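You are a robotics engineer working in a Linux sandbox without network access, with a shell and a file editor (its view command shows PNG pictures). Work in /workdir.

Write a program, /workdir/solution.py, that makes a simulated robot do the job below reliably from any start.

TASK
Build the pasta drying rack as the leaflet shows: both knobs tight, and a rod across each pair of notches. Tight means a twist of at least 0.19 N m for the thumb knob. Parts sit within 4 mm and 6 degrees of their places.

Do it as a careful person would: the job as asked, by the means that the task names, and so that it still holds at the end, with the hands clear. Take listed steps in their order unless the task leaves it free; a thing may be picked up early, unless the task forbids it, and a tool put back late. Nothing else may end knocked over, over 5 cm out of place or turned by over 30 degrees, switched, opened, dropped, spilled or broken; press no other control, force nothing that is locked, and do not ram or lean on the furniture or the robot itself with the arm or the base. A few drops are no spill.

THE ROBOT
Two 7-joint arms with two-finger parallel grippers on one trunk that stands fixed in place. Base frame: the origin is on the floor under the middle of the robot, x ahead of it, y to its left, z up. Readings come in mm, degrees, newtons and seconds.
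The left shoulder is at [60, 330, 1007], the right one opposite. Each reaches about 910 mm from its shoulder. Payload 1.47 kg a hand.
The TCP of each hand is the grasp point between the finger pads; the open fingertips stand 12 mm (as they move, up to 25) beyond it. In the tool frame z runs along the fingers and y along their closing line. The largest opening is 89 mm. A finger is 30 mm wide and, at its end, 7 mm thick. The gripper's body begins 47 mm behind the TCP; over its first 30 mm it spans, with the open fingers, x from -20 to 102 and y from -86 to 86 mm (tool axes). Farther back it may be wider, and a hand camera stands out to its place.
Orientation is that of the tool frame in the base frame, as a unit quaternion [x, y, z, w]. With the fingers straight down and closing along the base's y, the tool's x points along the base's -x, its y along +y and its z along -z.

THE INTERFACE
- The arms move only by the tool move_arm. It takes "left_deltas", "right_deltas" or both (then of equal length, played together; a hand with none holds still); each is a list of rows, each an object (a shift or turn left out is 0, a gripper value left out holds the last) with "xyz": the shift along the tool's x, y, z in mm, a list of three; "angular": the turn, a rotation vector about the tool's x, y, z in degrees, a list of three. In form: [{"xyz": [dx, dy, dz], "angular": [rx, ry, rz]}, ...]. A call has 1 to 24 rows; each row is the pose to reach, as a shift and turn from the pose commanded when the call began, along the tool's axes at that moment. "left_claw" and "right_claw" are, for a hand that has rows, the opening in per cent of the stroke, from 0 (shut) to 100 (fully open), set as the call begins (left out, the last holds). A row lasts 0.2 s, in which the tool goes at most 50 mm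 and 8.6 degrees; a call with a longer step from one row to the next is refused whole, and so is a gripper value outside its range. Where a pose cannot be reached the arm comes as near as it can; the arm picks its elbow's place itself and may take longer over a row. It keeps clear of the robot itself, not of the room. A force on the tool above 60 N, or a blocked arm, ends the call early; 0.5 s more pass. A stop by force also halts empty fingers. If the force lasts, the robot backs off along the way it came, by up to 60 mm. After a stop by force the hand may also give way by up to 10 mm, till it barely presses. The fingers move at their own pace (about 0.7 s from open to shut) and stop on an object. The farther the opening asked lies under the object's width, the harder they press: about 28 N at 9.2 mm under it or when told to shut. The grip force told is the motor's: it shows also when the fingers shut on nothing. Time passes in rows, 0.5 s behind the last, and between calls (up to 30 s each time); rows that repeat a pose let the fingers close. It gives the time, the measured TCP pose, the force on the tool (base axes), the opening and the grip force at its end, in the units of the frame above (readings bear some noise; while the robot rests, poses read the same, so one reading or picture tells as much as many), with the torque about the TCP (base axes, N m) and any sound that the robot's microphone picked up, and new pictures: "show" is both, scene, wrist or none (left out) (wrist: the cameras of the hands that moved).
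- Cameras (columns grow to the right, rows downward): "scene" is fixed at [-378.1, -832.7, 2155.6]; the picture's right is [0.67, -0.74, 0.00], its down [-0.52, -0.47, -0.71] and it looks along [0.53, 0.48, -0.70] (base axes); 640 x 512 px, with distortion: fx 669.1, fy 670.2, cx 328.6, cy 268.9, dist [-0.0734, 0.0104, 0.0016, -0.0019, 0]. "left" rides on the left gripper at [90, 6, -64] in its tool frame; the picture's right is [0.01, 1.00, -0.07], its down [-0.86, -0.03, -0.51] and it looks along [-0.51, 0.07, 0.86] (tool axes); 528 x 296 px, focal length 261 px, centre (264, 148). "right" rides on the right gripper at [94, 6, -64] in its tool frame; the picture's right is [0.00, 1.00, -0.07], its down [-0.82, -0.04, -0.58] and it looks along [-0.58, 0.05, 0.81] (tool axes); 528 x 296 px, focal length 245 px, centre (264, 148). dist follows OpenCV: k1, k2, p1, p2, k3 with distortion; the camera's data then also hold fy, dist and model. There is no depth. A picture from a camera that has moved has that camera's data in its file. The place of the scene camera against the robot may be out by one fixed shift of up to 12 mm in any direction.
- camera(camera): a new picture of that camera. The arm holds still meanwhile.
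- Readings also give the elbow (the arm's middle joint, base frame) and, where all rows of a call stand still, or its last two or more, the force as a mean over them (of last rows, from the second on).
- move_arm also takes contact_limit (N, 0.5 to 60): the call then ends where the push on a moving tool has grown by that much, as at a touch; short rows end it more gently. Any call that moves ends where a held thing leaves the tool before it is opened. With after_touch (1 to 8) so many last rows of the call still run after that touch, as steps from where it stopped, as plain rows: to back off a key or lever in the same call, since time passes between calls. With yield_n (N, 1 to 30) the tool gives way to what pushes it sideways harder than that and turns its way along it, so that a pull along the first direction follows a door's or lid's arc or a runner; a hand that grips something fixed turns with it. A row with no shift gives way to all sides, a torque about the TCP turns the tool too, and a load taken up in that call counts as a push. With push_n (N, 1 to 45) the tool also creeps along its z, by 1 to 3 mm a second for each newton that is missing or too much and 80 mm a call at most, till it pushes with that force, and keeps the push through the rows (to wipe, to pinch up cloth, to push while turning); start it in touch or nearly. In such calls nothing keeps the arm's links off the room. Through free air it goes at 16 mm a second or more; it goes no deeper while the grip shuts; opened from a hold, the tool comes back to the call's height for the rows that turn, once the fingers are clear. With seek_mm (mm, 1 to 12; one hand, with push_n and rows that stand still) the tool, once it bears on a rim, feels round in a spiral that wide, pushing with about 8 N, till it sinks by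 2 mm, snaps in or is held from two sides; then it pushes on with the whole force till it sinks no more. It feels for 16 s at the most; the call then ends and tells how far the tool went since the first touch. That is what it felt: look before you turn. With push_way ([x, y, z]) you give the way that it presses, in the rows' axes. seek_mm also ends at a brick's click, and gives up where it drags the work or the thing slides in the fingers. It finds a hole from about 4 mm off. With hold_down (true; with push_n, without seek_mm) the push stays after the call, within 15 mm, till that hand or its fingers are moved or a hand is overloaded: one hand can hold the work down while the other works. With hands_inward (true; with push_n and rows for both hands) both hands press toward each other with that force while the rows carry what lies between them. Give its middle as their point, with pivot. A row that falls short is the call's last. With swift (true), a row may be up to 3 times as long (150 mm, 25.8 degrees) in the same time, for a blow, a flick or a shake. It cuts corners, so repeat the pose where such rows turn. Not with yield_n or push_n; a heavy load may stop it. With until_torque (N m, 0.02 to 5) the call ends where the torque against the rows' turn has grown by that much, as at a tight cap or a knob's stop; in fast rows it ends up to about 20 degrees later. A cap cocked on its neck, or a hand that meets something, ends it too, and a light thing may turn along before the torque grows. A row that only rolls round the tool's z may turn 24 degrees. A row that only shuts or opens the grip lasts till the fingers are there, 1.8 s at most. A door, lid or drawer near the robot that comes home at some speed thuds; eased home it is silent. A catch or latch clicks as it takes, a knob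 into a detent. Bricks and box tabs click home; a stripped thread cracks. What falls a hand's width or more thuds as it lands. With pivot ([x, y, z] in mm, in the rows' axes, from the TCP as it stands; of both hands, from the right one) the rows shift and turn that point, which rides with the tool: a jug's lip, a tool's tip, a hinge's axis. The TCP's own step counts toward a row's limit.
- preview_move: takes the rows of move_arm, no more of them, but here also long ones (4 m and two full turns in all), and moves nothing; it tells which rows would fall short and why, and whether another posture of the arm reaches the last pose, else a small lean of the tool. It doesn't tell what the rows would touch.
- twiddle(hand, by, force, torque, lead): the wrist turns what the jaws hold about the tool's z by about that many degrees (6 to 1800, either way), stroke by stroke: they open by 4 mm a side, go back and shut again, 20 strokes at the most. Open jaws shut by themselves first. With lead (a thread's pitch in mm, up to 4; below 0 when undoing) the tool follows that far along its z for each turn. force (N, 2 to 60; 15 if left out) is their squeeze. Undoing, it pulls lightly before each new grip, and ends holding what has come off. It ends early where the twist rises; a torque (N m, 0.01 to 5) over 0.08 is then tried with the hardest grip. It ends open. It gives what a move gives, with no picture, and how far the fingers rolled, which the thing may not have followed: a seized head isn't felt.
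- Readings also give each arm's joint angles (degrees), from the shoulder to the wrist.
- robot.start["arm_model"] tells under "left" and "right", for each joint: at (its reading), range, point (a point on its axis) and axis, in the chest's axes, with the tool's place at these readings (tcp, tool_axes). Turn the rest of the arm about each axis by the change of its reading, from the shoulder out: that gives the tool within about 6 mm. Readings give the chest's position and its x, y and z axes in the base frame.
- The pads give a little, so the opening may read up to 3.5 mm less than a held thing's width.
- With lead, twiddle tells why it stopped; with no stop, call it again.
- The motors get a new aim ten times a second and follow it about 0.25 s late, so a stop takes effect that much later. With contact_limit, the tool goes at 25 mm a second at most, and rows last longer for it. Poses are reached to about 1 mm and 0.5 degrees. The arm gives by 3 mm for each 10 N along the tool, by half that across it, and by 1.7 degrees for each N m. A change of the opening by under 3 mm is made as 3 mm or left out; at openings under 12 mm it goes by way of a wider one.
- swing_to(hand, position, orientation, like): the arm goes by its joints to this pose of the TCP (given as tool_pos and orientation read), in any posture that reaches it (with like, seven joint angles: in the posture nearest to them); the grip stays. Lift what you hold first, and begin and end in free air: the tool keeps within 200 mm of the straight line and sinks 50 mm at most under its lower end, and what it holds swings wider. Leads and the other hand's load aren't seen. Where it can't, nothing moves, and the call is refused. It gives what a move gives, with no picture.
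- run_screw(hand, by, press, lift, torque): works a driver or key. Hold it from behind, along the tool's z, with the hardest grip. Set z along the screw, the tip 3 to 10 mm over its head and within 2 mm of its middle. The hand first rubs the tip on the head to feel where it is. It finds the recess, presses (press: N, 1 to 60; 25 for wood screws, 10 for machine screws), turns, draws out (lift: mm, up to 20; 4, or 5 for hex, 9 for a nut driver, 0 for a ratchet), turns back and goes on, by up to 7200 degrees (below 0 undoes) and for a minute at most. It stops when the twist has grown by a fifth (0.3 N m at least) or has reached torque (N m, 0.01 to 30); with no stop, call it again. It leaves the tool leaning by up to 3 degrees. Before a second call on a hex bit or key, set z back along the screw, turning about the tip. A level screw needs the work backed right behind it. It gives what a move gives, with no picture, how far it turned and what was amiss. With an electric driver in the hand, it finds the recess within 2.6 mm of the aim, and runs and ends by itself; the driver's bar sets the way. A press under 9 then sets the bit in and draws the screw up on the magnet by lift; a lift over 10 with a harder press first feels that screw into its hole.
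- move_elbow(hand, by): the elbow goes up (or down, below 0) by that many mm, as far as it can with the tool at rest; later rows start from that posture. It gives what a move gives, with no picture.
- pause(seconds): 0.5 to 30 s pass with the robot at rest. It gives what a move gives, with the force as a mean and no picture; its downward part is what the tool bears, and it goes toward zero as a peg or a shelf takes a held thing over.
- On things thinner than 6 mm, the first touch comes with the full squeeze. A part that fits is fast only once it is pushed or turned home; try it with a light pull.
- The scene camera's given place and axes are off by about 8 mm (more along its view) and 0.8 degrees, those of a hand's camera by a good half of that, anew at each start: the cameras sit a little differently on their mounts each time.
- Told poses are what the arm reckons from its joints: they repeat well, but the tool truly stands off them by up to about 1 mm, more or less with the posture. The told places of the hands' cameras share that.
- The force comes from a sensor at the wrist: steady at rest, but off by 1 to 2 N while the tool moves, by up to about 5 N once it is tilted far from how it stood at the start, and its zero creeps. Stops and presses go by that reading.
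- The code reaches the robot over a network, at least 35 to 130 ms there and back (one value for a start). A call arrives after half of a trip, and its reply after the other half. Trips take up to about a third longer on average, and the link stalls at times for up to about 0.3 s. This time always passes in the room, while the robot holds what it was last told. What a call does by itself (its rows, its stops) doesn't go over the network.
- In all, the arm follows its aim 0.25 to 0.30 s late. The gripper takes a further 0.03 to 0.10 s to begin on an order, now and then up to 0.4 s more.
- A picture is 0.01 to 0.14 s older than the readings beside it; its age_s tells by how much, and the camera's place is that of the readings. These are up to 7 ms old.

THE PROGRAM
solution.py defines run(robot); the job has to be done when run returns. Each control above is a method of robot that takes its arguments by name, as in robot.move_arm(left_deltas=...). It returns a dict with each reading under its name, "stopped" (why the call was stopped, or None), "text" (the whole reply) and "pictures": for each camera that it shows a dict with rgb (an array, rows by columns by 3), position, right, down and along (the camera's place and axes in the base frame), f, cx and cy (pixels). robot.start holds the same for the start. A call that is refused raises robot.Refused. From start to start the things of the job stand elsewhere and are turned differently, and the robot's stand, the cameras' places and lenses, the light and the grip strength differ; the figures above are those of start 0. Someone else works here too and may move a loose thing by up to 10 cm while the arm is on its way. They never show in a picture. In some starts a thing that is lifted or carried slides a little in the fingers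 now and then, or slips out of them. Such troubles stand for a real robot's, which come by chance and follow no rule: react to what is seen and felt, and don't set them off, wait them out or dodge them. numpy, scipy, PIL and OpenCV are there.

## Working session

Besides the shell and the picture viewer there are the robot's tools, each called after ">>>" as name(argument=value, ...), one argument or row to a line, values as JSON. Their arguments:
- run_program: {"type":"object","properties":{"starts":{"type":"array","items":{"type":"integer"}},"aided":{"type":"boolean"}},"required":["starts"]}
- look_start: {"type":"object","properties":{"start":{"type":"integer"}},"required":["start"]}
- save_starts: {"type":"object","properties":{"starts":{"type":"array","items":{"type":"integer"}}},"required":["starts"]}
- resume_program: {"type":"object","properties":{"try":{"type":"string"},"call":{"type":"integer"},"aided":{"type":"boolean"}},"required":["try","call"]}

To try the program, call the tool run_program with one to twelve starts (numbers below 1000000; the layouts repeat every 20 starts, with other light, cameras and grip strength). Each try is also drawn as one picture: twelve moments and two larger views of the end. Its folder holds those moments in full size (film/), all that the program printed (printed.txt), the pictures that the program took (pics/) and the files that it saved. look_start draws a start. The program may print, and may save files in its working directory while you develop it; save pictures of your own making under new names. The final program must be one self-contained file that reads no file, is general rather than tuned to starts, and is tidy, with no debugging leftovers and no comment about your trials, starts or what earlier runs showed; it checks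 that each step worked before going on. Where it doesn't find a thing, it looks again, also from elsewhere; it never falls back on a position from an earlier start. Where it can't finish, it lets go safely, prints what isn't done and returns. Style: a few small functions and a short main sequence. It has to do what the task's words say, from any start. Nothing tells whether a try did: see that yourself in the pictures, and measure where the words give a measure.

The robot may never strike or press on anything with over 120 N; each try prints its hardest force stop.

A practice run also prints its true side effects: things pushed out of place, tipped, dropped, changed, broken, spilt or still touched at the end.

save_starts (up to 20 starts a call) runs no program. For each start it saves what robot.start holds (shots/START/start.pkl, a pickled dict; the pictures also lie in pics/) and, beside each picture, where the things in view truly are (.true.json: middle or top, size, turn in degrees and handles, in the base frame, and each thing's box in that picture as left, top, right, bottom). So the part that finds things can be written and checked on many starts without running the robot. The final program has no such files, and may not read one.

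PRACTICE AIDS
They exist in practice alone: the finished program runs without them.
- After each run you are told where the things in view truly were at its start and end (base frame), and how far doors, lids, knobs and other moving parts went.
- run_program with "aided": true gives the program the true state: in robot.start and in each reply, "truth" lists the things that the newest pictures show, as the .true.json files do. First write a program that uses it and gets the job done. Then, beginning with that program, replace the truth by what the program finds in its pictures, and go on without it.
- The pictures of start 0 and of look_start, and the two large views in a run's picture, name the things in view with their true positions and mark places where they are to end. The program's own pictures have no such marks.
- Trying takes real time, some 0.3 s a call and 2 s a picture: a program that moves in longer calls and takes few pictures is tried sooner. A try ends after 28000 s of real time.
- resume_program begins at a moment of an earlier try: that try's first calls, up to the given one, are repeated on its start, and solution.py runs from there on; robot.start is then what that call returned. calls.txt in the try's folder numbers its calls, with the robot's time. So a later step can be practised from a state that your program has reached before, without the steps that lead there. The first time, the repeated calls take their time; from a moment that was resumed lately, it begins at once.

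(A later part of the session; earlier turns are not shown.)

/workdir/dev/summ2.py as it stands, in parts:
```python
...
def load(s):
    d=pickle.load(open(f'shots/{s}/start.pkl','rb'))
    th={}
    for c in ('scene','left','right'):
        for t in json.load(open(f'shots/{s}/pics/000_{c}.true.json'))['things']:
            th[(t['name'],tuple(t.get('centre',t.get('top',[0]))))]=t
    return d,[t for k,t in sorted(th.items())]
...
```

```bash
cd /workdir && cat > dev/lib1.py <<'E'
import numpy as np, cv2, pickle, json
from scipy.spatial.transform import Rotation
inv=np.linalg.inv; norm=np.linalg.norm
def shift(x=0.,y=0.,z=0.):
    T=np.eye(4); T[:3,3]=x,y,z; return T
def turn(x=0.,y=0.,z=0.):
    T=np.eye(4); T[:3,:3]=cv2.Rodrigues(np.radians([x,y,z]).astype(float))[0]; return T
def rotvec(T): return Rotation.from_matrix(T[:3,:3]).as_rotvec(degrees=True)
def wrap(a,period=360): return (a+period/2)%period-period/2
def heading(v): return np.degrees(np.arctan2(v[1],v[0]))
def apply(T,p): return np.asarray(p)@T[:3,:3].T+T[:3,3]
DOWN=turn(x=180)
def down(p,yaw,pitch=0): return shift(*p)@turn(z=yaw)@DOWN@turn(y=pitch)

class Arm:
    def __init__(s, robot, hand):
        s.r=robot; s.h=hand; s.last=robot.start
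        s.model=robot.start['arm_model'][hand]
        s.shoulder=np.add(s.model['point'][1],robot.start['chest position'])
        s.aim=s.pose; s.log=[]
    @property
    def pose(s):
        T=shift(*s.last[s.h+'_tool_pos']); T[:3,:3]=Rotation.from_quat(s.last[s.h+'_orientation']).as_matrix(); return T
    @property
    def width(s): return s.last[s.h+'_gripper_width']
    def az(s,p): return heading(np.array(p)[:2]-s.shoulder[:2])
    def split(s,T):
        axis=np.cross([0,0,-1],T[:3,2]); 
        lean=axis/max(norm(axis),1e-9)*np.degrees(np.arccos(np.clip(-T[2,2],-1,1)))
        out=s.az(T[:3,3])
        return np.r_[T[:3,3],lean[:2],out+wrap(heading((turn(*-lean)@T)[:3,0])-out)]
    def path(s,A,B,step=40):
        a,b=s.split(A),s.split(B)
        n=int(max(norm((b-a)[:3])/step,(norm((b-a)[3:5])+abs(b-a)[5])/8))+1
        return [shift(*v[:3])@turn(*v[3:5])@turn(z=v[5])@DOWN for v in np.linspace(a,b,n+1)[1:]]
    def go(s,T=None,claw=None,step=40,hold=0,**kw):
        T=s.aim if T is None else T
        poses=s.path(s.aim,T,step)+[T]*hold
        for i in range(0,len(poses),24):
            D=[inv(s.aim)@P for P in poses[i:i+24]]
            args={s.h+'_deltas':[{'xyz':d[:3,3].tolist(),'angular':rotvec(d).tolist()} for d in D]}
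            if claw is not None: args[s.h+'_claw']=claw/.89
            s.last=s.r.move_arm(**args,**kw)
            s.aim=s.aim@D[-1]
            if s.last['stopped'] or any(k in kw for k in ('push_n','yield_n')) or norm((s.aim-s.pose)[:3,3])>4:
                print('SYNC',s.last['stopped'],np.round((s.pose-s.aim)[:3,3],1), s.notes()); s.aim=s.pose; break
        return s.last
    def notes(s):
        return [l for l in s.last['text'].split('\n') if not l.startswith(('left_','right_','chest','t:'))]
    def pic(s,tag=''):
        rep=s.r.camera(camera=s.h)
        s.log.append((tag,s.h,{k:v for k,v in rep.items() if k!='text'},{k:v for k,v in s.last.items() if k not in('text','pictures')}))
        return rep
    def say(s,tag=''):
        l=s.last;h=s.h
        print(tag,'t',l['t'],l[h+'_tool_pos'],'err',np.round((s.pose-s.aim)[:3,3],1),np.round(rotvec(s.pose@inv(s.aim)),1),'F',l[h+'_ft_force'],'T',l[h+'_torque'],'w',l[h+'_gripper_width'],l[h+'_grasp_force'],'q',[int(x) for x in l[h+'_joint angles']],s.notes())
def things(rep,name): return [t for t in rep['truth'] if name in t['name']]
def view_pose(target,yaw,dist,pitch=0):
    cam=np.array([92,6,-64]); d=np.array([-.47,.06,.88])
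    return down(target,yaw,pitch)@shift(*-(cam+d*dist))
E
cat dev/lib1.py > solution.py; cat >> solution.py <<'E'
def run(robot):
    L=Arm(robot,'left'); R=Arm(robot,'right')
    st=robot.start
    base=things(st,'base')[0]; bc=np.array(base['centre']); table=base['foot_top_z'][0]
    R.go(down([350,-350,1100],0)); R.say()
    a=L.az(bc)
    L.go(shift(z=60)@L.aim)
    for yaw,d,p in ((-120,330,0),(-60,330,0),(0,330,15),(60,330,0),(120,330,0),(90,260,20),(0,230,0),(-90,230,0)):
        L.go(view_pose(bc,a+yaw,d,p)); L.say(); L.pic('base')
    T=L.aim
    for i in range(4):
        L.go(T@inv(L.pose)@L.aim); print(np.round((L.pose-T)[:3,3],1),np.round(rotvec(L.pose@inv(T)),1))
    for w in (70,50,30,20,12,0,89):
        L.go(claw=w,hold=3); L.say('claw %d'%w); L.pic('claw')
    s=base['size'][0]/240
    for sg in (1,-1):
        so=apply(shift(*bc)@turn(z=base['yaw']),[sg*90*s,0,14])
        for yaw in (-60,30):
            L.go(view_pose(so,a+yaw,130)); L.pic('socket')
    L.go(shift(z=table+270-L.aim[2,3])@L.aim)
    p=things(st,'post')[0]
    c=np.array(p['centre']); top=p['foot_top_z'][1]; a=L.az(c)
    for yaw,pt,dx in ((-135,0,0),(-90,-30,0),(-45,-25,0),(0,0,0),(45,-25,0),(90,-30,0),(135,-20,60)):
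        L.go(down([c[0],c[1],top+20],a+yaw,pt)@shift(x=dx+10)); L.say(); L.pic('post')
    p=min(things(st,'crossbar'),key=lambda t:t['centre'][0])
    c=np.array(p['centre']); a=L.az(c)
    L.go(down([c[0],c[1],top+30],a+135)); L.pic('bar')
    for yaw,h,dy in ((150,90,0),(150,40,60),(90,60,0),(90,35,-60),(45,50,0),(0,60,0),(0,35,60),(-45,50,0),(-90,60,0),(-135,80,0)):
        L.go(down(c+[0,dy,h],a+yaw)); L.say(); L.pic('bar')
    L.go(shift(z=table+270-L.aim[2,3])@L.aim)
    rod=np.array(things(st,'rod')[2]['centre']); a=R.az(rod)
    for yaw,h in ((0,120),(90,120),(90,40),(-90,60),(-30,40)):
        R.go(down(rod+[0,0,h],a+yaw)); R.say(); R.pic('rod')
    R.go(shift(z=table+270-R.aim[2,3])@R.aim)
    a=R.az(bc)
    for yaw,d,p in ((-120,330,0),(-60,330,0),(0,330,15),(60,330,0),(120,330,0),(90,260,20),(0,230,0),(-90,230,0)):
        R.go(view_pose(bc,a+yaw,d,p)); R.say(); R.pic('base')
    # look at the left hand with the right one
    R.go(down([380,-130,1080],-90,-55)); R.say()
    for yaw in (0,90,-90):
        L.go(down([380,170,1000],yaw)); L.say(); R.pic('hand'); R.log[-1][3].update({k:v for k,v in L.last.items() if k.startswith('left')})
    L.go(claw=20,hold=4); R.pic('hand'); R.log[-1][3].update({k:v for k,v in L.last.items() if k.startswith('left')})
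    print(R.log[-1][2].keys())
    pickle.dump(L.log+R.log,open('log.pkl','wb'))
E
```

```text
(no output)
```

>>> run_program(
  starts=[13],
  aided=true,
)

```text
start 13: the program ran to its end; ended at 153 s after 119 calls; force stops 0; side effects: none; picture: runs/005_start13/film.png
truly, at the start (base frame, mm): green marble base middle [382.0, 112.0, 757.0], turned 82.0 degrees; rack post middle [478.0, 490.0, 859.0], turned 90.0 degrees; notched crossbar middle [280.0, 413.0, 762.0], turned -90.0 degrees; rack post middle [479.0, 361.0, 859.0], turned -90.0 degrees; notched crossbar middle [342.0, 414.0, 762.0], turned -90.0 degrees; drying rod middle [306.0, -168.0, 766.0], turned 0.0 degrees; drying rod middle [348.0, -168.0, 766.0], turned 0.0 degrees; drying rod middle [391.0, -168.0, 766.0], turned 0.0 degrees; drying rod middle [433.0, -168.0, 766.0], turned 0.0 degrees; drying rod middle [478.0, -168.0, 766.0], turned -180.0 degrees; drying rod middle [521.0, -168.0, 766.0], turned -180.0 degrees; thumb knob middle [413.0, 515.0, 761.0], turned -3.0 degrees; thumb knob middle [252.0, 459.0, 761.0], turned 173.0 degrees; blue drying mat middle [387.0, 414.0, 754.0], turned -90.0 degrees; purple drying mat middle [413.0, -168.0, 752.0], turned -90.0 degrees; pasta rack leaflet middle [681.0, 142.0, 876.0], turned -90.0 degrees
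truly, at the end (base frame, mm): green marble base middle [382.0, 112.0, 757.0], turned 82.0 degrees; rack post middle [478.0, 490.0, 859.0], turned 90.0 degrees; notched crossbar middle [280.0, 413.0, 762.0], turned -90.0 degrees; rack post middle [479.0, 361.0, 859.0], turned -90.0 degrees; notched crossbar middle [342.0, 414.0, 762.0], turned -90.0 degrees; drying rod middle [306.0, -168.0, 766.0], turned 0.0 degrees; drying rod middle [348.0, -168.0, 766.0], turned 0.0 degrees; drying rod middle [391.0, -168.0, 766.0], turned 0.0 degrees; drying rod middle [433.0, -168.0, 766.0], turned 0.0 degrees; drying rod middle [478.0, -168.0, 766.0], turned -180.0 degrees; drying rod middle [521.0, -168.0, 766.0], turned -180.0 degrees; thumb knob middle [413.0, 515.0, 761.0], turned -3.0 degrees; thumb knob middle [252.0, 459.0, 761.0], turned 173.0 degrees; purple drying mat middle [413.0, -168.0, 752.0], turned -90.0 degrees; pasta rack leaflet middle [681.0, 142.0, 876.0], turned -90.0 degrees; blue drying mat middle [387.0, 414.0, 754.0], turned -90.0 degrees
 -320.0]"]
 t 119.7 [447.0, 131.1, 984.0] err [-0.5  0.1  0.6] [-0.1 -0.1 -0. ] F [-0.6, 0.7, 0.7] T [-0.08, -0.08, 0.0] w 88.8 0.1 q [18, 32, 44, 78, -22, 77, 69] ["right joints allow a turn about the tool's z of: [110.0, -260.0]"]
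 t 122.5 [362.3, 128.8, 991.3] err [-0.2 -0.3 -0.7] [0.  0.2 0.1] F [0.0, 0.1, 0.1] T [-0.02, -0.01, 0.0] w 88.8 0.2 q [-6, 9, 66, 112, -12, 49, 11] ["right joints allow a turn about the tool's z of: [160.0, -220.0]"]
 t 125.1 [332.7, 158.9, 983.7] err [-0.1 -0.3  0.3] [0.2 0.1 0.1] F [0.0, -0.1, 0.5] T [0.02, -0.01, 0.01] w 88.8 0.1 q [9, 32, 66, 91, -30, 76, -33] ["right joints allow a turn about the tool's z of: [220.0, -160.0]"]
 t 127.4 [315.6, 93.0, 983.5] err [-0.9 -0.   0.1] [-0.  -0.3  0.1] F [-0.5, 0.4, 0.6] T [-0.06, -0.06, -0.01] w 88.8 0.2 q [-16, 33, 91, 107, -35, 76, -89] ["right joints allow a turn about the tool's z of: [280.0, -100.0]"]
 t 129.4 [391.6, 78.4, 922.9] err [-0.3  0.3  0.7] [0.2 0.1 0.1] F [-0.2, 0.4, 0.3] T [-0.04, -0.01, 0.01] w 88.8 0.0 q [-19, 45, 79, 105, -26, 66, -77] ["right joints allow a turn about the tool's z of: [280.0, -120.0]"]
 t 132.8 [375.8, 135.9, 895.8] err [ 0.3 -0.8  0.4] [-0.1 -0.2 -0.2] F [-0.1, 0.0, 0.8] T [0.0, -0.04, 0.01] w 88.8 0.0 q [15, 30, 49, 100, -25, 61, 19] ["right joints allow a turn about the tool's z of: [170.0, -210.0]"]
 t 135.8 [406.8, 118.4, 895.9] err [ 0.1 -0.1  0.5] [-0.1  0.1 -0.3] F [0.0, 0.3, 0.7] T [-0.05, -0.01, 0.0] w 88.8 0.1 q [24, 25, 32, 99, -15, 59, 98] ["right joints allow a turn about the tool's z of: [80.0, -300.0]"]
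 t 139.3 [379.9, -130.3, 1080.1] err [-0.1 -0.3  0.1] [ 0.4 -0.3  0. ] F [0.0, -0.1, 0.0] T [0.01, 0.02, 0.01] w 88.8 0.2 q [-1, -30, 2, 140, 58, 78, 72] ["right joints allow a turn about the tool's z of: [100.0, -340.0]"]
 t 142.9 [380.1, 169.8, 1000.2] err [ 0.1 -0.2  0.2] [0.1 0.1 0.2] F [-0.2, -0.4, -0.2] T [0.06, -0.04, 0.01] w 88.8 0.1 q [19, -22, 6, 133, 2, 69, 24] ["left joints allow a turn about the tool's z of: [260.0, -210.0]"]
 t 145.9 [380.3, 169.9, 1000.6] err [ 0.3 -0.1  0.6] [-0.1 -0.1  0.1] F [0.0, -0.1, -0.1] T [0.01, 0.0, -0.01] w 88.8 0.2 q [3, -24, 19, 133, 8, 69, 108] ["left joints allow a turn about the tool's z of: [350.0, -120.0]"]
 t 151.1 [379.9, 169.4, 999.9] err [-0.1 -0.6 -0.1] [-0.1  0.2  0.2] F [0.1, -0.5, -0.1] T [0.07, 0.01, 0.0] w 88.8 0.0 q [34, -22, -7, 133, -2, 69, -60] ["left joints allow a turn about the tool's z of: [170.0, -300.0]"]
dict_keys(['stopped', 'taken', 'truth', 'pictures'])
```

```bash
cd /workdir && sed 's/\["[a-z]* joints allow.*//' runs/005_start13/printed.txt | sed 's/F \[.*\] w/w/' | sed -n 1,40p; python3 - <<'E'
import pickle,cv2,numpy as np
log=pickle.load(open('/workdir/runs/005_start13/log.pkl','rb'))
print([(i,l[0]) for i,l in enumerate(log)])
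def mont(idx,out,cols,sc):
    ims=[]
    for i in idx:
        im=cv2.resize(log[i][2]['pictures'][log[i][1]]['rgb'][:,:,::-1],None,fx=sc,fy=sc,interpolation=cv2.INTER_CUBIC); cv2.putText(im,str(i),(3,14),0,.5,(0,255,255)); ims.append(im)
    while len(ims)%cols: ims.append(ims[0]*0)
    cv2.imwrite(out,np.vstack([np.hstack(ims[r:r+cols]) for r in range(0,len(ims),cols)]))
n=len(log)
mont([0,2,4,11,15,16,20,22,24,28,32,33,n-4,n-3,n-1],'/workdir/dev/a.png',3,1.2)
E
```

```text
 t 5.2 [350.2, -350.3, 1100.3] err [ 0.2 -0.3  0.3] [0.3 0.  0. ] w 88.8 0.1 q [-12, -36, 5, 126, 3, 89, -8] 
 t 15.7 [336.6, 61.0, 984.1] err [ 0.1 -0.2  0.7] [ 0.2  0.1 -0.2] w 88.8 0.2 q [34, -16, 8, 131, 2, 65, -112] 
 t 17.9 [403.4, 46.7, 983.5] err [ 0.2 -0.5  0.1] [-0.2 -0.1  0.1] w 88.8 0.0 q [27, -5, 12, 120, 1, 65, -55] 
 t 20.7 [398.2, 132.5, 992.7] err [-0.2  0.5  0.7] [-0.3  0.1 -0.1] w 88.8 0.0 q [17, -27, 10, 143, 9, 49, -11] 
 t 23.3 [427.8, 162.7, 983.5] err [ 0.3 -0.1  0.1] [ 0.1 -0.2  0.1] w 88.8 0.0 q [3, -14, 19, 128, 4, 65, 46] 
 t 25.5 [360.8, 176.8, 983.6] err [0.  0.  0.2] [-0.2 -0.3 -0.1] w 88.8 0.1 q [-2, -29, 25, 139, 13, 68, 100] 
 t 27.6 [348.5, 100.3, 923.2] err [ 0.1 -0.6  1. ] [-0.1  0.   0. ] w 88.8 0.1 q [0, -19, 47, 139, -6, 58, 104] 
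 t 31.0 [406.7, 119.3, 895.7] err [ 0.3 -0.1  0.3] [-0.1 -0.2 -0.3] w 88.8 0.1 q [8, -7, 22, 137, 3, 49, -5] 
 t 34.0 [389.0, 87.1, 895.5] err [-0.4 -0.5  0.1] [-0.1 -0.3  0.1] w 88.8 0.0 q [17, -6, 19, 136, 2, 49, -89] 
[0.7 0.7 0.5] [0.1 0.2 0.1]
[-1.2  0.  -0.6] [-0.2  0.1  0.2]
[ 0.1 -0.6  0.3] [-0.1 -0.3 -0.4]
[ 0.6 -0.3 -0.1] [0.2 0.4 0.2]
claw 70 t 38.9 [390.1, 87.2, 895.3] err [ 0.1 -0.6  0.2] [-0.1  0.1  0.1] w 70.0 0.0 q [17, -6, 18, 135, 2, 50, -89] 
claw 50 t 40.5 [390.1, 87.2, 895.3] err [ 0.1 -0.6  0.2] [-0.1  0.1  0.1] w 50.0 0.0 q [17, -6, 18, 135, 2, 50, -89] 
claw 30 t 42.1 [390.1, 87.2, 895.3] err [ 0.1 -0.6  0.2] [-0.1  0.1  0.1] w 30.0 0.0 q [17, -6, 18, 135, 2, 50, -89] 
claw 20 t 43.8 [390.1, 87.2, 895.3] err [ 0.1 -0.6  0.2] [-0.1  0.1  0.1] w 20.0 0.1 q [17, -6, 18, 135, 2, 50, -89] 
claw 12 t 45.4 [390.1, 87.2, 895.3] err [ 0.1 -0.6  0.2] [-0.1  0.1  0.1] w 12.0 0.0 q [17, -6, 18, 135, 2, 50, -89] 
claw 0 t 47.0 [390.1, 87.2, 895.3] err [ 0.1 -0.6  0.2] [-0.1  0.1  0.1] w 0.0 22.6 q [17, -6, 18, 135, 2, 50, -89] 
claw 89 t 49.0 [390.1, 87.2, 895.3] err [ 0.1 -0.6  0.2] [-0.1  0.1  0.1] w 88.8 0.1 q [17, -6, 18, 135, 2, 50, -89] 
 t 65.0 [473.7, 480.7, 987.7] err [-0.2 -0.2 -0.3] [-0.2  0.   0.1] w 88.8 0.1 q [14, -7, -32, 120, -4, 66, -130] 
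 t 67.7 [481.2, 481.7, 982.9] err [ 0.1 -0.2 -0.1] [ 0.  -0.  -0.1] w 88.8 0.1 q [16, 0, -22, 116, -30, 73, -63] 
 t 70.1 [486.4, 486.9, 984.2] err [0.1 0.6 0.4] [-0.1  0.2  0.1] w 88.8 0.1 q [10, 13, -26, 97, -9, 89, -38] 
 t 72.5 [487.4, 494.1, 987.2] err [ 0.1  0.5 -0.8] [0. 0. 0.] w 88.8 0.0 q [8, -3, -29, 116, -1, 66, 1] 
 t 74.9 [482.0, 497.7, 983.9] err [ 0.3 -0.6  0.1] [0.2 0.1 0. ] w 88.8 0.1 q [4, 15, -38, 97, 21, 92, 27] 
 t 77.3 [474.3, 498.4, 983.5] err [-0.6  0.3  0.5] [-0.2 -0.1 -0.1] w 88.8 0.0 q [5, 0, -41, 116, 30, 74, 63] 
 t 79.8 [417.9, 516.7, 963.8] err [-0.  -0.1 -0.3] [ 0.2 -0.2  0.1] w 88.8 0.1 q [-5, -22, -27, 142, 8, 47, 118] 
 t 82.8 [279.3, 412.5, 852.4] err [-0.7 -0.5  0.4] [-0.2  0.1 -0.1] w 88.8 0.1 q [-17, -40, -4, 171, -3, 49, 152] 
 t 83.8 [279.8, 473.0, 801.4] err [-0.2 -0.  -0.6] [-0.3  0.  -0.1] w 88.8 0.1 q [-23, -22, -11, 169, -7, 32, 142] 
 t 86.0 [280.3, 412.7, 821.9] err [ 0.3 -0.3 -0.1] [ 0.2  0.3 -0.1] w 88.8 0.1 q [-7, -35, -16, 173, -14, 41, 100] 
 t 87.2 [279.4, 352.6, 796.4] err [-0.6 -0.4 -0.6] [0.1 0.3 0.1] w 88.8 0.2 q [1, -32, -11, 177, -10, 35, 111] 
 t 89.2 [280.2, 413.1, 811.9] err [ 0.2  0.1 -0.1] [ 0.   0.  -0.2] w 88.8 0.0 q [0, -34, -27, 173, -23, 40, 60] 
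 t 91.0 [279.7, 412.9, 821.5] err [-0.3 -0.1 -0.5] [ 0.  -0.1  0.1] w 88.8 0.0 q [7, -39, -36, 172, -31, 45, 22] 
 t 92.0 [279.8, 473.3, 796.8] err [-0.2  0.3 -0.2] [-0.1  0.1  0.1] w 88.8 0.1 q [5, -26, -47, 168, -34, 35, 11] 
 t 93.8 [279.9, 412.5, 811.6] err [-0.1 -0.5 -0.4] [-0.2 -0.2 -0. ] w 88.8 0.0 q [14, -40, -45, 172, -39, 45, -17] 
 t 95.7 [280.0, 412.8, 822.1] err [ 0.  -0.2  0.1] [ 0.2 -0.1  0. ] w 88.8 0.0 q [21, -47, -51, 171, -46, 53, -56] 
 t 97.5 [280.4, 412.6, 842.2] err [ 0.4 -0.4  0.2] [ 0.  -0.3 -0. ] w 88.8 0.1 q [27, -58, -55, 168, -50, 65, -97] 
 t 101.4 [390.2, -167.9, 886.0] err [-0.8  0.1  0. ] [ 0.1 -0.2  0.2] w 88.8 0.2 q [0, -14, 26, 144, 8, 48, -6] 
 t 104.5 [391.0, -168.3, 886.3] err [ 0.  -0.3  0.3] [ 0.3 -0.   0.2] w 88.8 0.0 q [11, -13, 14, 145, 4, 48, -94] 
 t 105.7 [390.9, -168.2, 806.1] err [-0.1 -0.2  0.1] [ 0.3 -0.   0.2] w 88.8 0.0 q [11, -1, 15, 149, 1, 32, -91] 
[(0, 'base'), (1, 'base'), (2, 'base'), (3, 'base'), (4, 'base'), (5, 'base'), (6, 'base'), (7, 'base'), (8, 'claw'), (9, 'claw'), (10, 'claw'), (11, 'claw'), (12, 'claw'), (13, 'claw'), (14, 'claw'), (15, 'socket'), (16, 'socket'), (17, 'socket'), (18, 'socket'), (19, 'post'), (20, 'post'), (21, 'post'), (22, 'post'), (23, 'post'), (24, 'post'), (25, 'post'), (26, 'bar'), (27, 'bar'), (28, 'bar'), (29, 'bar'), (30, 'bar'), (31, 'bar'), (32, 'bar'), (33, 'bar'), (34, 'bar'), (35, 'bar'), (36, 'bar'), (37, 'rod'), (38, 'rod'), (39, 'rod'), (40, 'rod'), (41, 'rod'), (42, 'base'), (43, 'base'), (44, 'base'), (45, 'base'), (46, 'base'), (47, 'base'), (48, 'base'), (49, 'base'), (50, 'hand'), (51, 'hand'), (52, 'hand'), (53, 'hand')]
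```

View /workdir/dev/a.png

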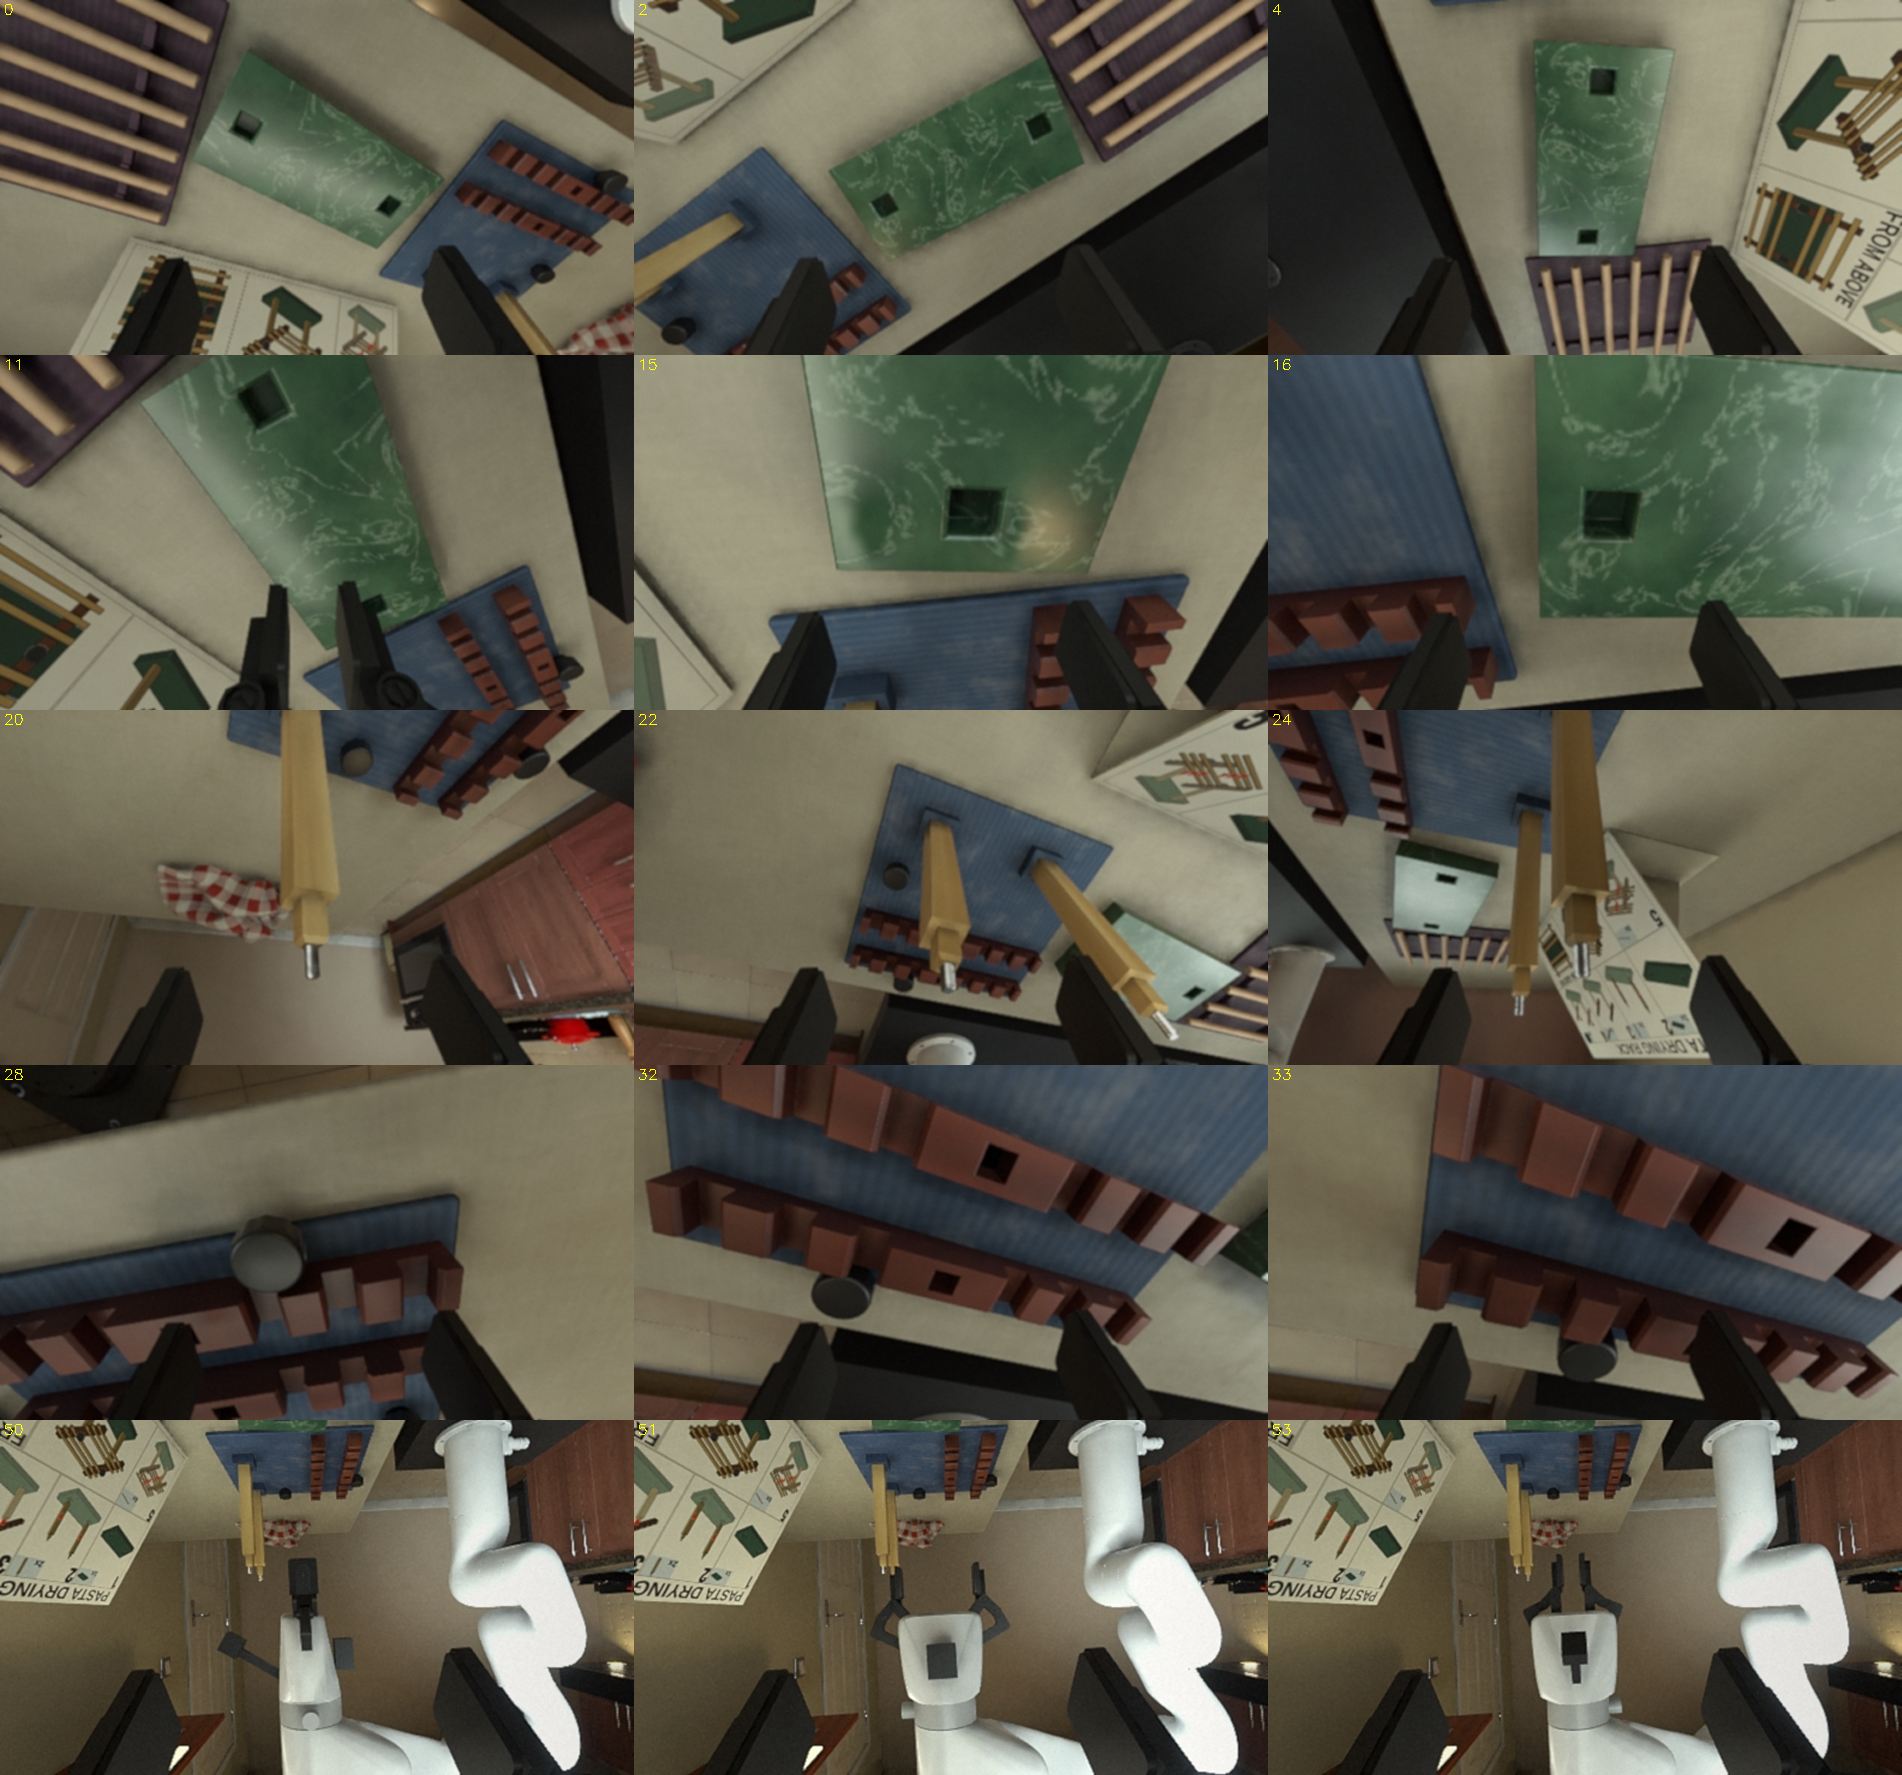

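```bash
cd /workdir && cat > dev/vis0.py <<'E'
from lib1 import *
from scipy.spatial import ConvexHull
from scipy.optimize import least_squares
def box(x,y,z):
    f=lambda v: (-v/2,v/2) if np.isscalar(v) else v
    return np.array([[a,b,c] for a in f(x) for b in f(y) for c in f(z)],float)
def drum(d,z,n=24):
    a=np.arange(n)*2*np.pi/n
    return np.array([[d/2*np.cos(t),d/2*np.sin(t),h] for t in a for h in z])
class Shape:
    def __init__(s,solids,marks=(),pitch=3.):
        hulls=[ConvexHull(v) for v in solids]
        s.planes=[np.unique(h.equations.round(5),axis=0) for h in hulls]
        rows=[]
        def add(a,b,n1,n2):
            n=int(norm(b-a)/pitch)+1
            rows.extend(np.r_[a+(b-a)*(i+.5)/n,(b-a)/norm(b-a),n1,n2] for i in range(n))
        for h in hulls:
            for i,near in enumerate(h.neighbors):
                for j in near[near>i]:
                    n1,n2=h.equations[[i,j],:3]
                    if n1@n2<.9999: add(*h.points[np.intersect1d(*h.simplices[[i,j]])],n1,n2)
        for m in marks:
            for a,b in zip(m,np.roll(m,1,0)): add(a,b,[0,0,1],[0,0,-1])
        E=np.array(rows).reshape(-1,4,3)
        touch=sum(((E[:,0]@p[:,:3].T+p[:,3]).max(1)<.01).astype(int) for p in s.planes)
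        s.edges=E[touch<2]
    def hides(s,eye,pts):
        out=np.zeros(len(pts),bool)
        for p in s.planes:
            a=p[:,:3]@eye+p[:,3]+.05; b=pts@p[:,:3].T+p[:,3]+.05
            with np.errstate(all='ignore'): t=a/(a-b)
            enter=np.where(a>0,np.where(b<0,t,2),0).max(1); leave=np.where((a<0)&(b>0),t,1).min(1)
            out|=enter<leave
        return out
    def outline(s,eye):
        p,t,n1,n2=s.edges.transpose(1,0,2)
        f1,f2=((eye-p)*n1).sum(1)>0,((eye-p)*n2).sum(1)>0
        k=(f1!=f2)|(f1&((n1*n2).sum(1)<.75))
        k[k]=~s.hides(eye,p[k])
        return p[k],t[k]
def square(x,w,z): return np.array([[x-w/2,-w/2,z],[x+w/2,-w/2,z],[x+w/2,w/2,z],[x-w/2,w/2,z]])
class View:
    def __init__(s,entry):
        s.tag,h,rep,last=entry; s.hand=h; s.last=last; s.truth=rep.get('truth')
        p=rep['pictures'][h]; s.rgb=p['rgb']; s.img=cv2.GaussianBlur(s.rgb.astype(np.float32),(0,0),.7)
        s.f=p['f']; s.c=np.array([p['cx'],p['cy']])-.5
        s.told=shift(*p['position']); s.told[:3,:3]=Rotation.from_matrix(np.c_[p['right'],p['down'],p['along']]).as_matrix()
        s.tool=toolpose(last,h); s.width=last[h+'_gripper_width']; s.fix=np.eye(4)
    @property
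    def pose(s): return s.told@s.fix
    def px(s,q): return q[...,:2]/np.maximum(q[...,2:],1e-3)*s.f+s.c
    def project(s,p): return s.px(apply(inv(s.pose),p))
def toolpose(last,h):
    T=shift(*last[h+'_tool_pos']); T[:3,:3]=Rotation.from_quat(last[h+'_orientation']).as_matrix(); return T
def sample(img,uv,mode=cv2.INTER_LINEAR):
    return cv2.remap(img,uv.astype(np.float32),None,mode,borderMode=cv2.BORDER_CONSTANT)
def find_edges(v,shape,M,reach):
    p,t=shape.outline(inv(M)[:3,3])
    q=apply(M,p); uv=v.px(q); d=v.px(apply(M,p+t*.5))-uv
    k=(q[:,2]>20)&(uv>reach+3).all(1)&(uv<np.array(v.img.shape[1::-1])-reach-4).all(1)
    if k.sum()==0: return p[k],uv[k],uv[k],uv[k,0]
    p,uv,d=p[k],uv[k],d[k]; d/=norm(d,axis=1,keepdims=True)+1e-9; n=d[:,::-1]*[1,-1]
    o=np.arange(-reach-1,reach+1.01,.5)
    prof=sum(sample(v.img,uv[:,None]+n[:,None]*o[:,None]+d[:,None]*a,cv2.INTER_CUBIC) for a in (-1,0,1))/3
    g=norm(prof[:,2:]-prof[:,:-2],axis=2); o=o[2:-2]
    l,m,r=g[:,:-2],g[:,1:-1],g[:,2:]
    sc=np.where((m>=l)&(m>r),m*np.exp(-(o/reach)**2),0)
    i=np.arange(len(p)),sc.argmax(1)
    off=o[i[1]]+.25*(r[i]-l[i])/np.maximum(2*m[i]-l[i]-r[i],1e-3)
    w=np.clip(sc[i]/10,0,1)
    return p,uv+n*np.where(w>0,off,0)[:,None],n,w
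def nudge(x): return shift(*x[:3])@turn(*x[3:6])
def fit(terms,sigma,reaches=(8,6,4,3,2,2),x=None):
    """terms(x)-> list of (view,shape,M)"""
    sigma=np.array(sigma,float); x=np.zeros(len(sigma)) if x is None else x.copy()
    for reach in reaches:
        obs=[find_edges(v,sh,M,reach) for v,sh,M in terms(x)]
        def res(x): return np.concatenate([((v.px(apply(M,p))-uv)*n).sum(1) for (v,_,M),(p,uv,n,w) in zip(terms(x),obs)])
        w0=np.concatenate([o[3] for o in obs]); r=res(x)
        J=np.array([(res(x+e*1e-3)-r)*1e3 for e in np.diag(sigma)]).T
        dx=np.zeros(len(x))
        for _ in range(5):
            w=w0/(1+((r+J@dx)/(reach/4))**2)
            dx=-np.linalg.solve((J.T*w)@J+np.eye(len(x)),(J.T*w)@r+x/sigma)
        x+=dx*sigma
    r=r+J@dx
    return x,np.mean((w0>.3)&(abs(r)<1)),np.median(abs(r[w0>.3]))
def draw(v,items,sc=3,crop=None):
    im=cv2.resize(v.rgb[:,:,::-1],None,fx=sc,fy=sc,interpolation=cv2.INTER_CUBIC)
    for sh,M in items:
        p,t=sh.outline(inv(M)[:3,3]); q=apply(M,p)
        for u in (v.px(q[q[:,2]>10])+.5)*sc-.5: 
            if abs(u).max()<1e4: cv2.circle(im,tuple(np.round(u).astype(int)),0 if sc<3 else 1,(255,0,255),-1)
    return im
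def ortho(v,T,xs,ys,res):
    X,Y=np.meshgrid(np.arange(xs[0],xs[1],res),np.arange(ys[0],ys[1],res))
    im=sample(v.rgb,v.project(apply(T,np.dstack([X,Y,0*X]))),cv2.INTER_CUBIC)[:,:,::-1].copy()
    return im
def grid(im,xs,ys,res,step,gain=1):
    im=np.clip(255*(im/255.)**(1/gain),0,255).astype(np.uint8)
    for x in range(int(np.ceil(xs[0]/step))*step,int(xs[1]),step):
        u=int(round((x-xs[0])/res)); im[::4,u:u+1]=(0,255,255); cv2.putText(im,str(x),(u+1,10),0,.35,(255,255,255))
    for y in range(int(np.ceil(ys[0]/step))*step,int(ys[1]),step):
        u=int(round((y-ys[0])/res)); im[u:u+1,::4]=(0,255,255); cv2.putText(im,str(y),(1,u-1),0,.35,(255,255,255))
    return im
def tile(ims,cols,out):
    H=max(i.shape[0] for i in ims);W=max(i.shape[1] for i in ims)
    ims=[np.pad(i,((0,H-i.shape[0]),(0,W-i.shape[1]),(0,0))) for i in ims]
    while len(ims)%cols: ims.append(ims[0]*0)
    cv2.imwrite(out,np.vstack([np.hstack(ims[r:r+cols]) for r in range(0,len(ims),cols)]))
def scale(s): return np.diag([s,s,s,1.])
E
cat > dev/m1.py <<'E'
from vis0 import *
log=pickle.load(open('/workdir/runs/005_start13/log.pkl','rb'))
V=[View(e) for e in log]
BASE=Shape([box(240,120,(0,28))],pitch=6)
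T0=shift(382,112,742)@turn(z=82)@scale(258/240)
fixes={}
for h in ('left','right'):
    vs=[v for v in V if v.hand==h and v.tag in('base','socket')]
    def terms(x): return [(v,BASE,inv(v.told@nudge(x[:6]))@T0@shift(*x[6:9])@turn(z=x[9])@scale(1+x[10])) for v in vs]
    x,q,m=fit(terms,[4,4,4,.6,.6,.6,10,10,10,3,.05],(12,10,8,6,4,3,2,2,2))
    print(h,x.round(3),q,m, (inv(vs[0].tool)@vs[0].told).round(3)[:3].tolist())
    fixes[h]=nudge(x[:6])
    if h=='left': TB=T0@shift(*x[6:9])@turn(z=x[9])@scale(1+x[10])
    for v in vs:
        y,q,m=fit(lambda y:[(v,BASE,inv(v.told@nudge(x[:6])@turn(*y))@T0@shift(*x[6:9])@turn(z=x[9])@scale(1+x[10]))],[1,1,1],(3,2,2)); print('  ',y.round(2),round(q,2),round(m,2),end='')
    print()
for v in V: v.fix=fixes[v.hand]
pickle.dump((fixes,TB),open('fix13.pkl','wb'))
ims=[]
xs,ys=(-130,130),(-290,40)
for i,T in ((50,turn(x=90)),(51,turn(z=90)@turn(x=90)),(53,turn(z=90)@turn(x=90))):
    ims.append(grid(ortho(V[i],toolpose(V[i].last,'left')@T,xs,ys,.5),xs,ys,.5,20,1.5))
for i,sg in ((15,1),(16,1),(17,-1)):
    xs,ys=(sg*95-32,sg*95+32),(-32,32)
    ims.append(grid(ortho(V[i],TB@shift(z=28),xs,ys,.125),xs,ys,.125,5,1.5))
tile(ims,3,'a.png')
E
cd dev && python3 m1.py
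```

```text
left [ 6.980e-01 -1.160e+00 -3.281e+00  1.500e-02 -4.420e-01 -1.180e-01
 -6.740e-01 -8.960e-01 -3.660e-01  4.360e-01  1.000e-03] 0.8522727272727273 0.36470801140005416 [[0.008, -0.865, -0.502, 87.213], [0.997, -0.03, 0.067, -4.99], [-0.073, -0.501, 0.862, -62.597]]
   [-0.03  0.01 -0.01] 0.82 0.24   [ 0.04 -0.01 -0.08] 0.83 0.34   [ 0.01 -0.03 -0.05] 0.93 0.39   [ 0.01  0.08 -0.21] 0.93 0.4   [ 0.08 -0.06  0.34] 0.77 0.49   [ 0.05 -0.02  0.02] 0.85 0.43   [-0.05  0.   -0.04] 0.94 0.36   [0.02 0.   0.19] 0.9 0.21   [0.03 0.01 0.03] 0.86 0.23   [-0.15  0.04 -0.14] 0.84 0.16   [0.04 0.   0.07] 0.77 0.22   [ 0.03  0.06 -0.11] 0.96 0.19
right [-4.031  2.915 -3.656  0.462 -0.15  -0.09  -0.637 -0.469  0.086  0.192
 -0.007] 0.9105403011514615 0.2846523036122187 [[-0.037, -0.843, -0.537, 83.125], [0.997, -0.065, 0.033, 5.946], [-0.063, -0.534, 0.843, -58.099]]
   [-0.01  0.01  0.11] 0.82 0.25   [ 0.01 -0.   -0.02] 0.99 0.31   [ 0.04  0.01 -0.03] 0.98 0.19   [ 0.01 -0.05  0.08] 0.89 0.21   [-0.01  0.01 -0.01] 0.99 0.28   [0.   0.02 0.01] 0.85 0.32   [-0.04  0.02 -0.07] 0.86 0.2   [-0. -0.  0.] 0.96 0.32
```

View /workdir/dev/a.png

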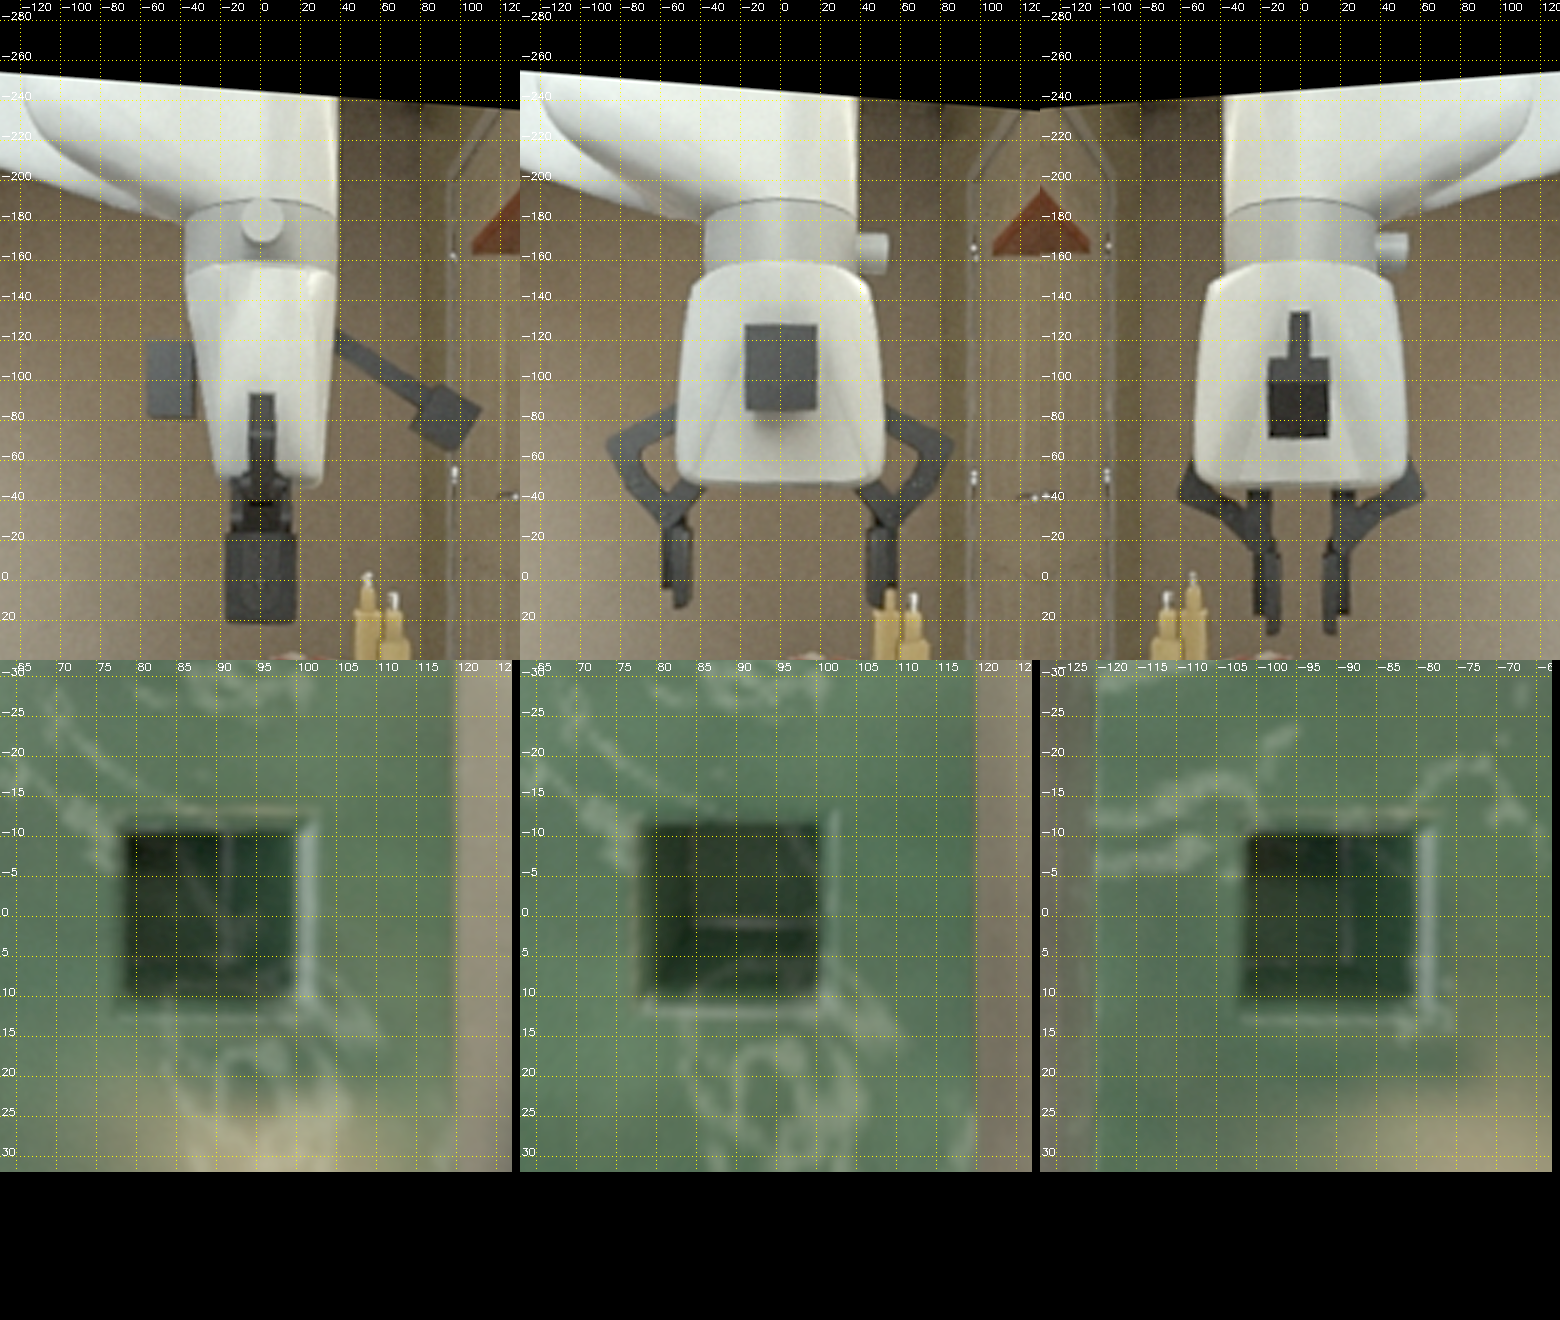

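```bash
cd /workdir/dev && cat > m2.py <<'E'
from vis0 import *
log=pickle.load(open('/workdir/runs/005_start13/log.pkl','rb'))
V=[View(e) for e in log]
fixes,TB=pickle.load(open('fix13.pkl','rb'))
for v in V: v.fix=fixes[v.hand]
s=258/240
def fitpose(sh,T0,vs,sig=(5,5,5,1,1,3)):
    x,q,m=fit(lambda x:[(v,sh,inv(v.pose)@T0@nudge(x)@scale(s)) for v in vs],sig,(6,4,3,2,2)); print(x.round(2),q,m); return T0@nudge(x)@scale(s)
POST=Shape([box(20,20,(-170,0)),box(11,11,(0,19)),drum(6,(19,33))])
TP=fitpose(POST,shift(478,490,968-33*s),V[19:26])
BAR=Shape([box(232,22,(0,10)),box(50,22,(10,22))],[square(0,12,22)])
TC=fitpose(BAR,shift(280,413,750)@turn(z=90),V[26:37])
if __name__=='__main__':
  ims=[]
  def face(v,T,off,xs,ys,res,step,axes=(0,90,180,270)):
    eye=apply(inv(T),v.pose[:3,3]); a=min(axes,key=lambda a:abs(wrap(heading(eye)+90-a)))
    return grid(ortho(v,T@turn(z=a)@shift(y=-off)@turn(x=90),xs,ys,res),xs,ys,res,step,1.3)
  for i,off in ((20,10),(20,5.5),(20,0),(24,10),(24,5.5),(24,0)):
    ims.append(face(V[i],TP,off,(-15,15),(-10,40),.1,5))
  tile(ims,6,'a1.png')
  ims=[face(V[27],TC,11,(-120,120),(-5,30),.135,5,(0,180)),face(V[28],TC,11,(-120,120),(-5,30),.135,5,(0,180))]
  xs,ys=(-120,120),(-16,16)
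  ims+=[grid(ortho(V[i],TC@shift(z=22),xs,ys,.135),xs,ys,.135,5,1.6) for i in (27,32)]
  tile([cv2.imread('a1.png')[:250],cv2.imread('a1.png')[250:]]+ims,1,'a.png')
E
python3 m2.py
```

```text
[ 0.37  0.15  0.43  0.03 -0.1   1.15] 0.8199774266365688 0.4064955316929523
[ 0.26 -0.67  0.25 -0.24 -0.01  0.49] 0.5775834143181082 0.3527892872658217
```

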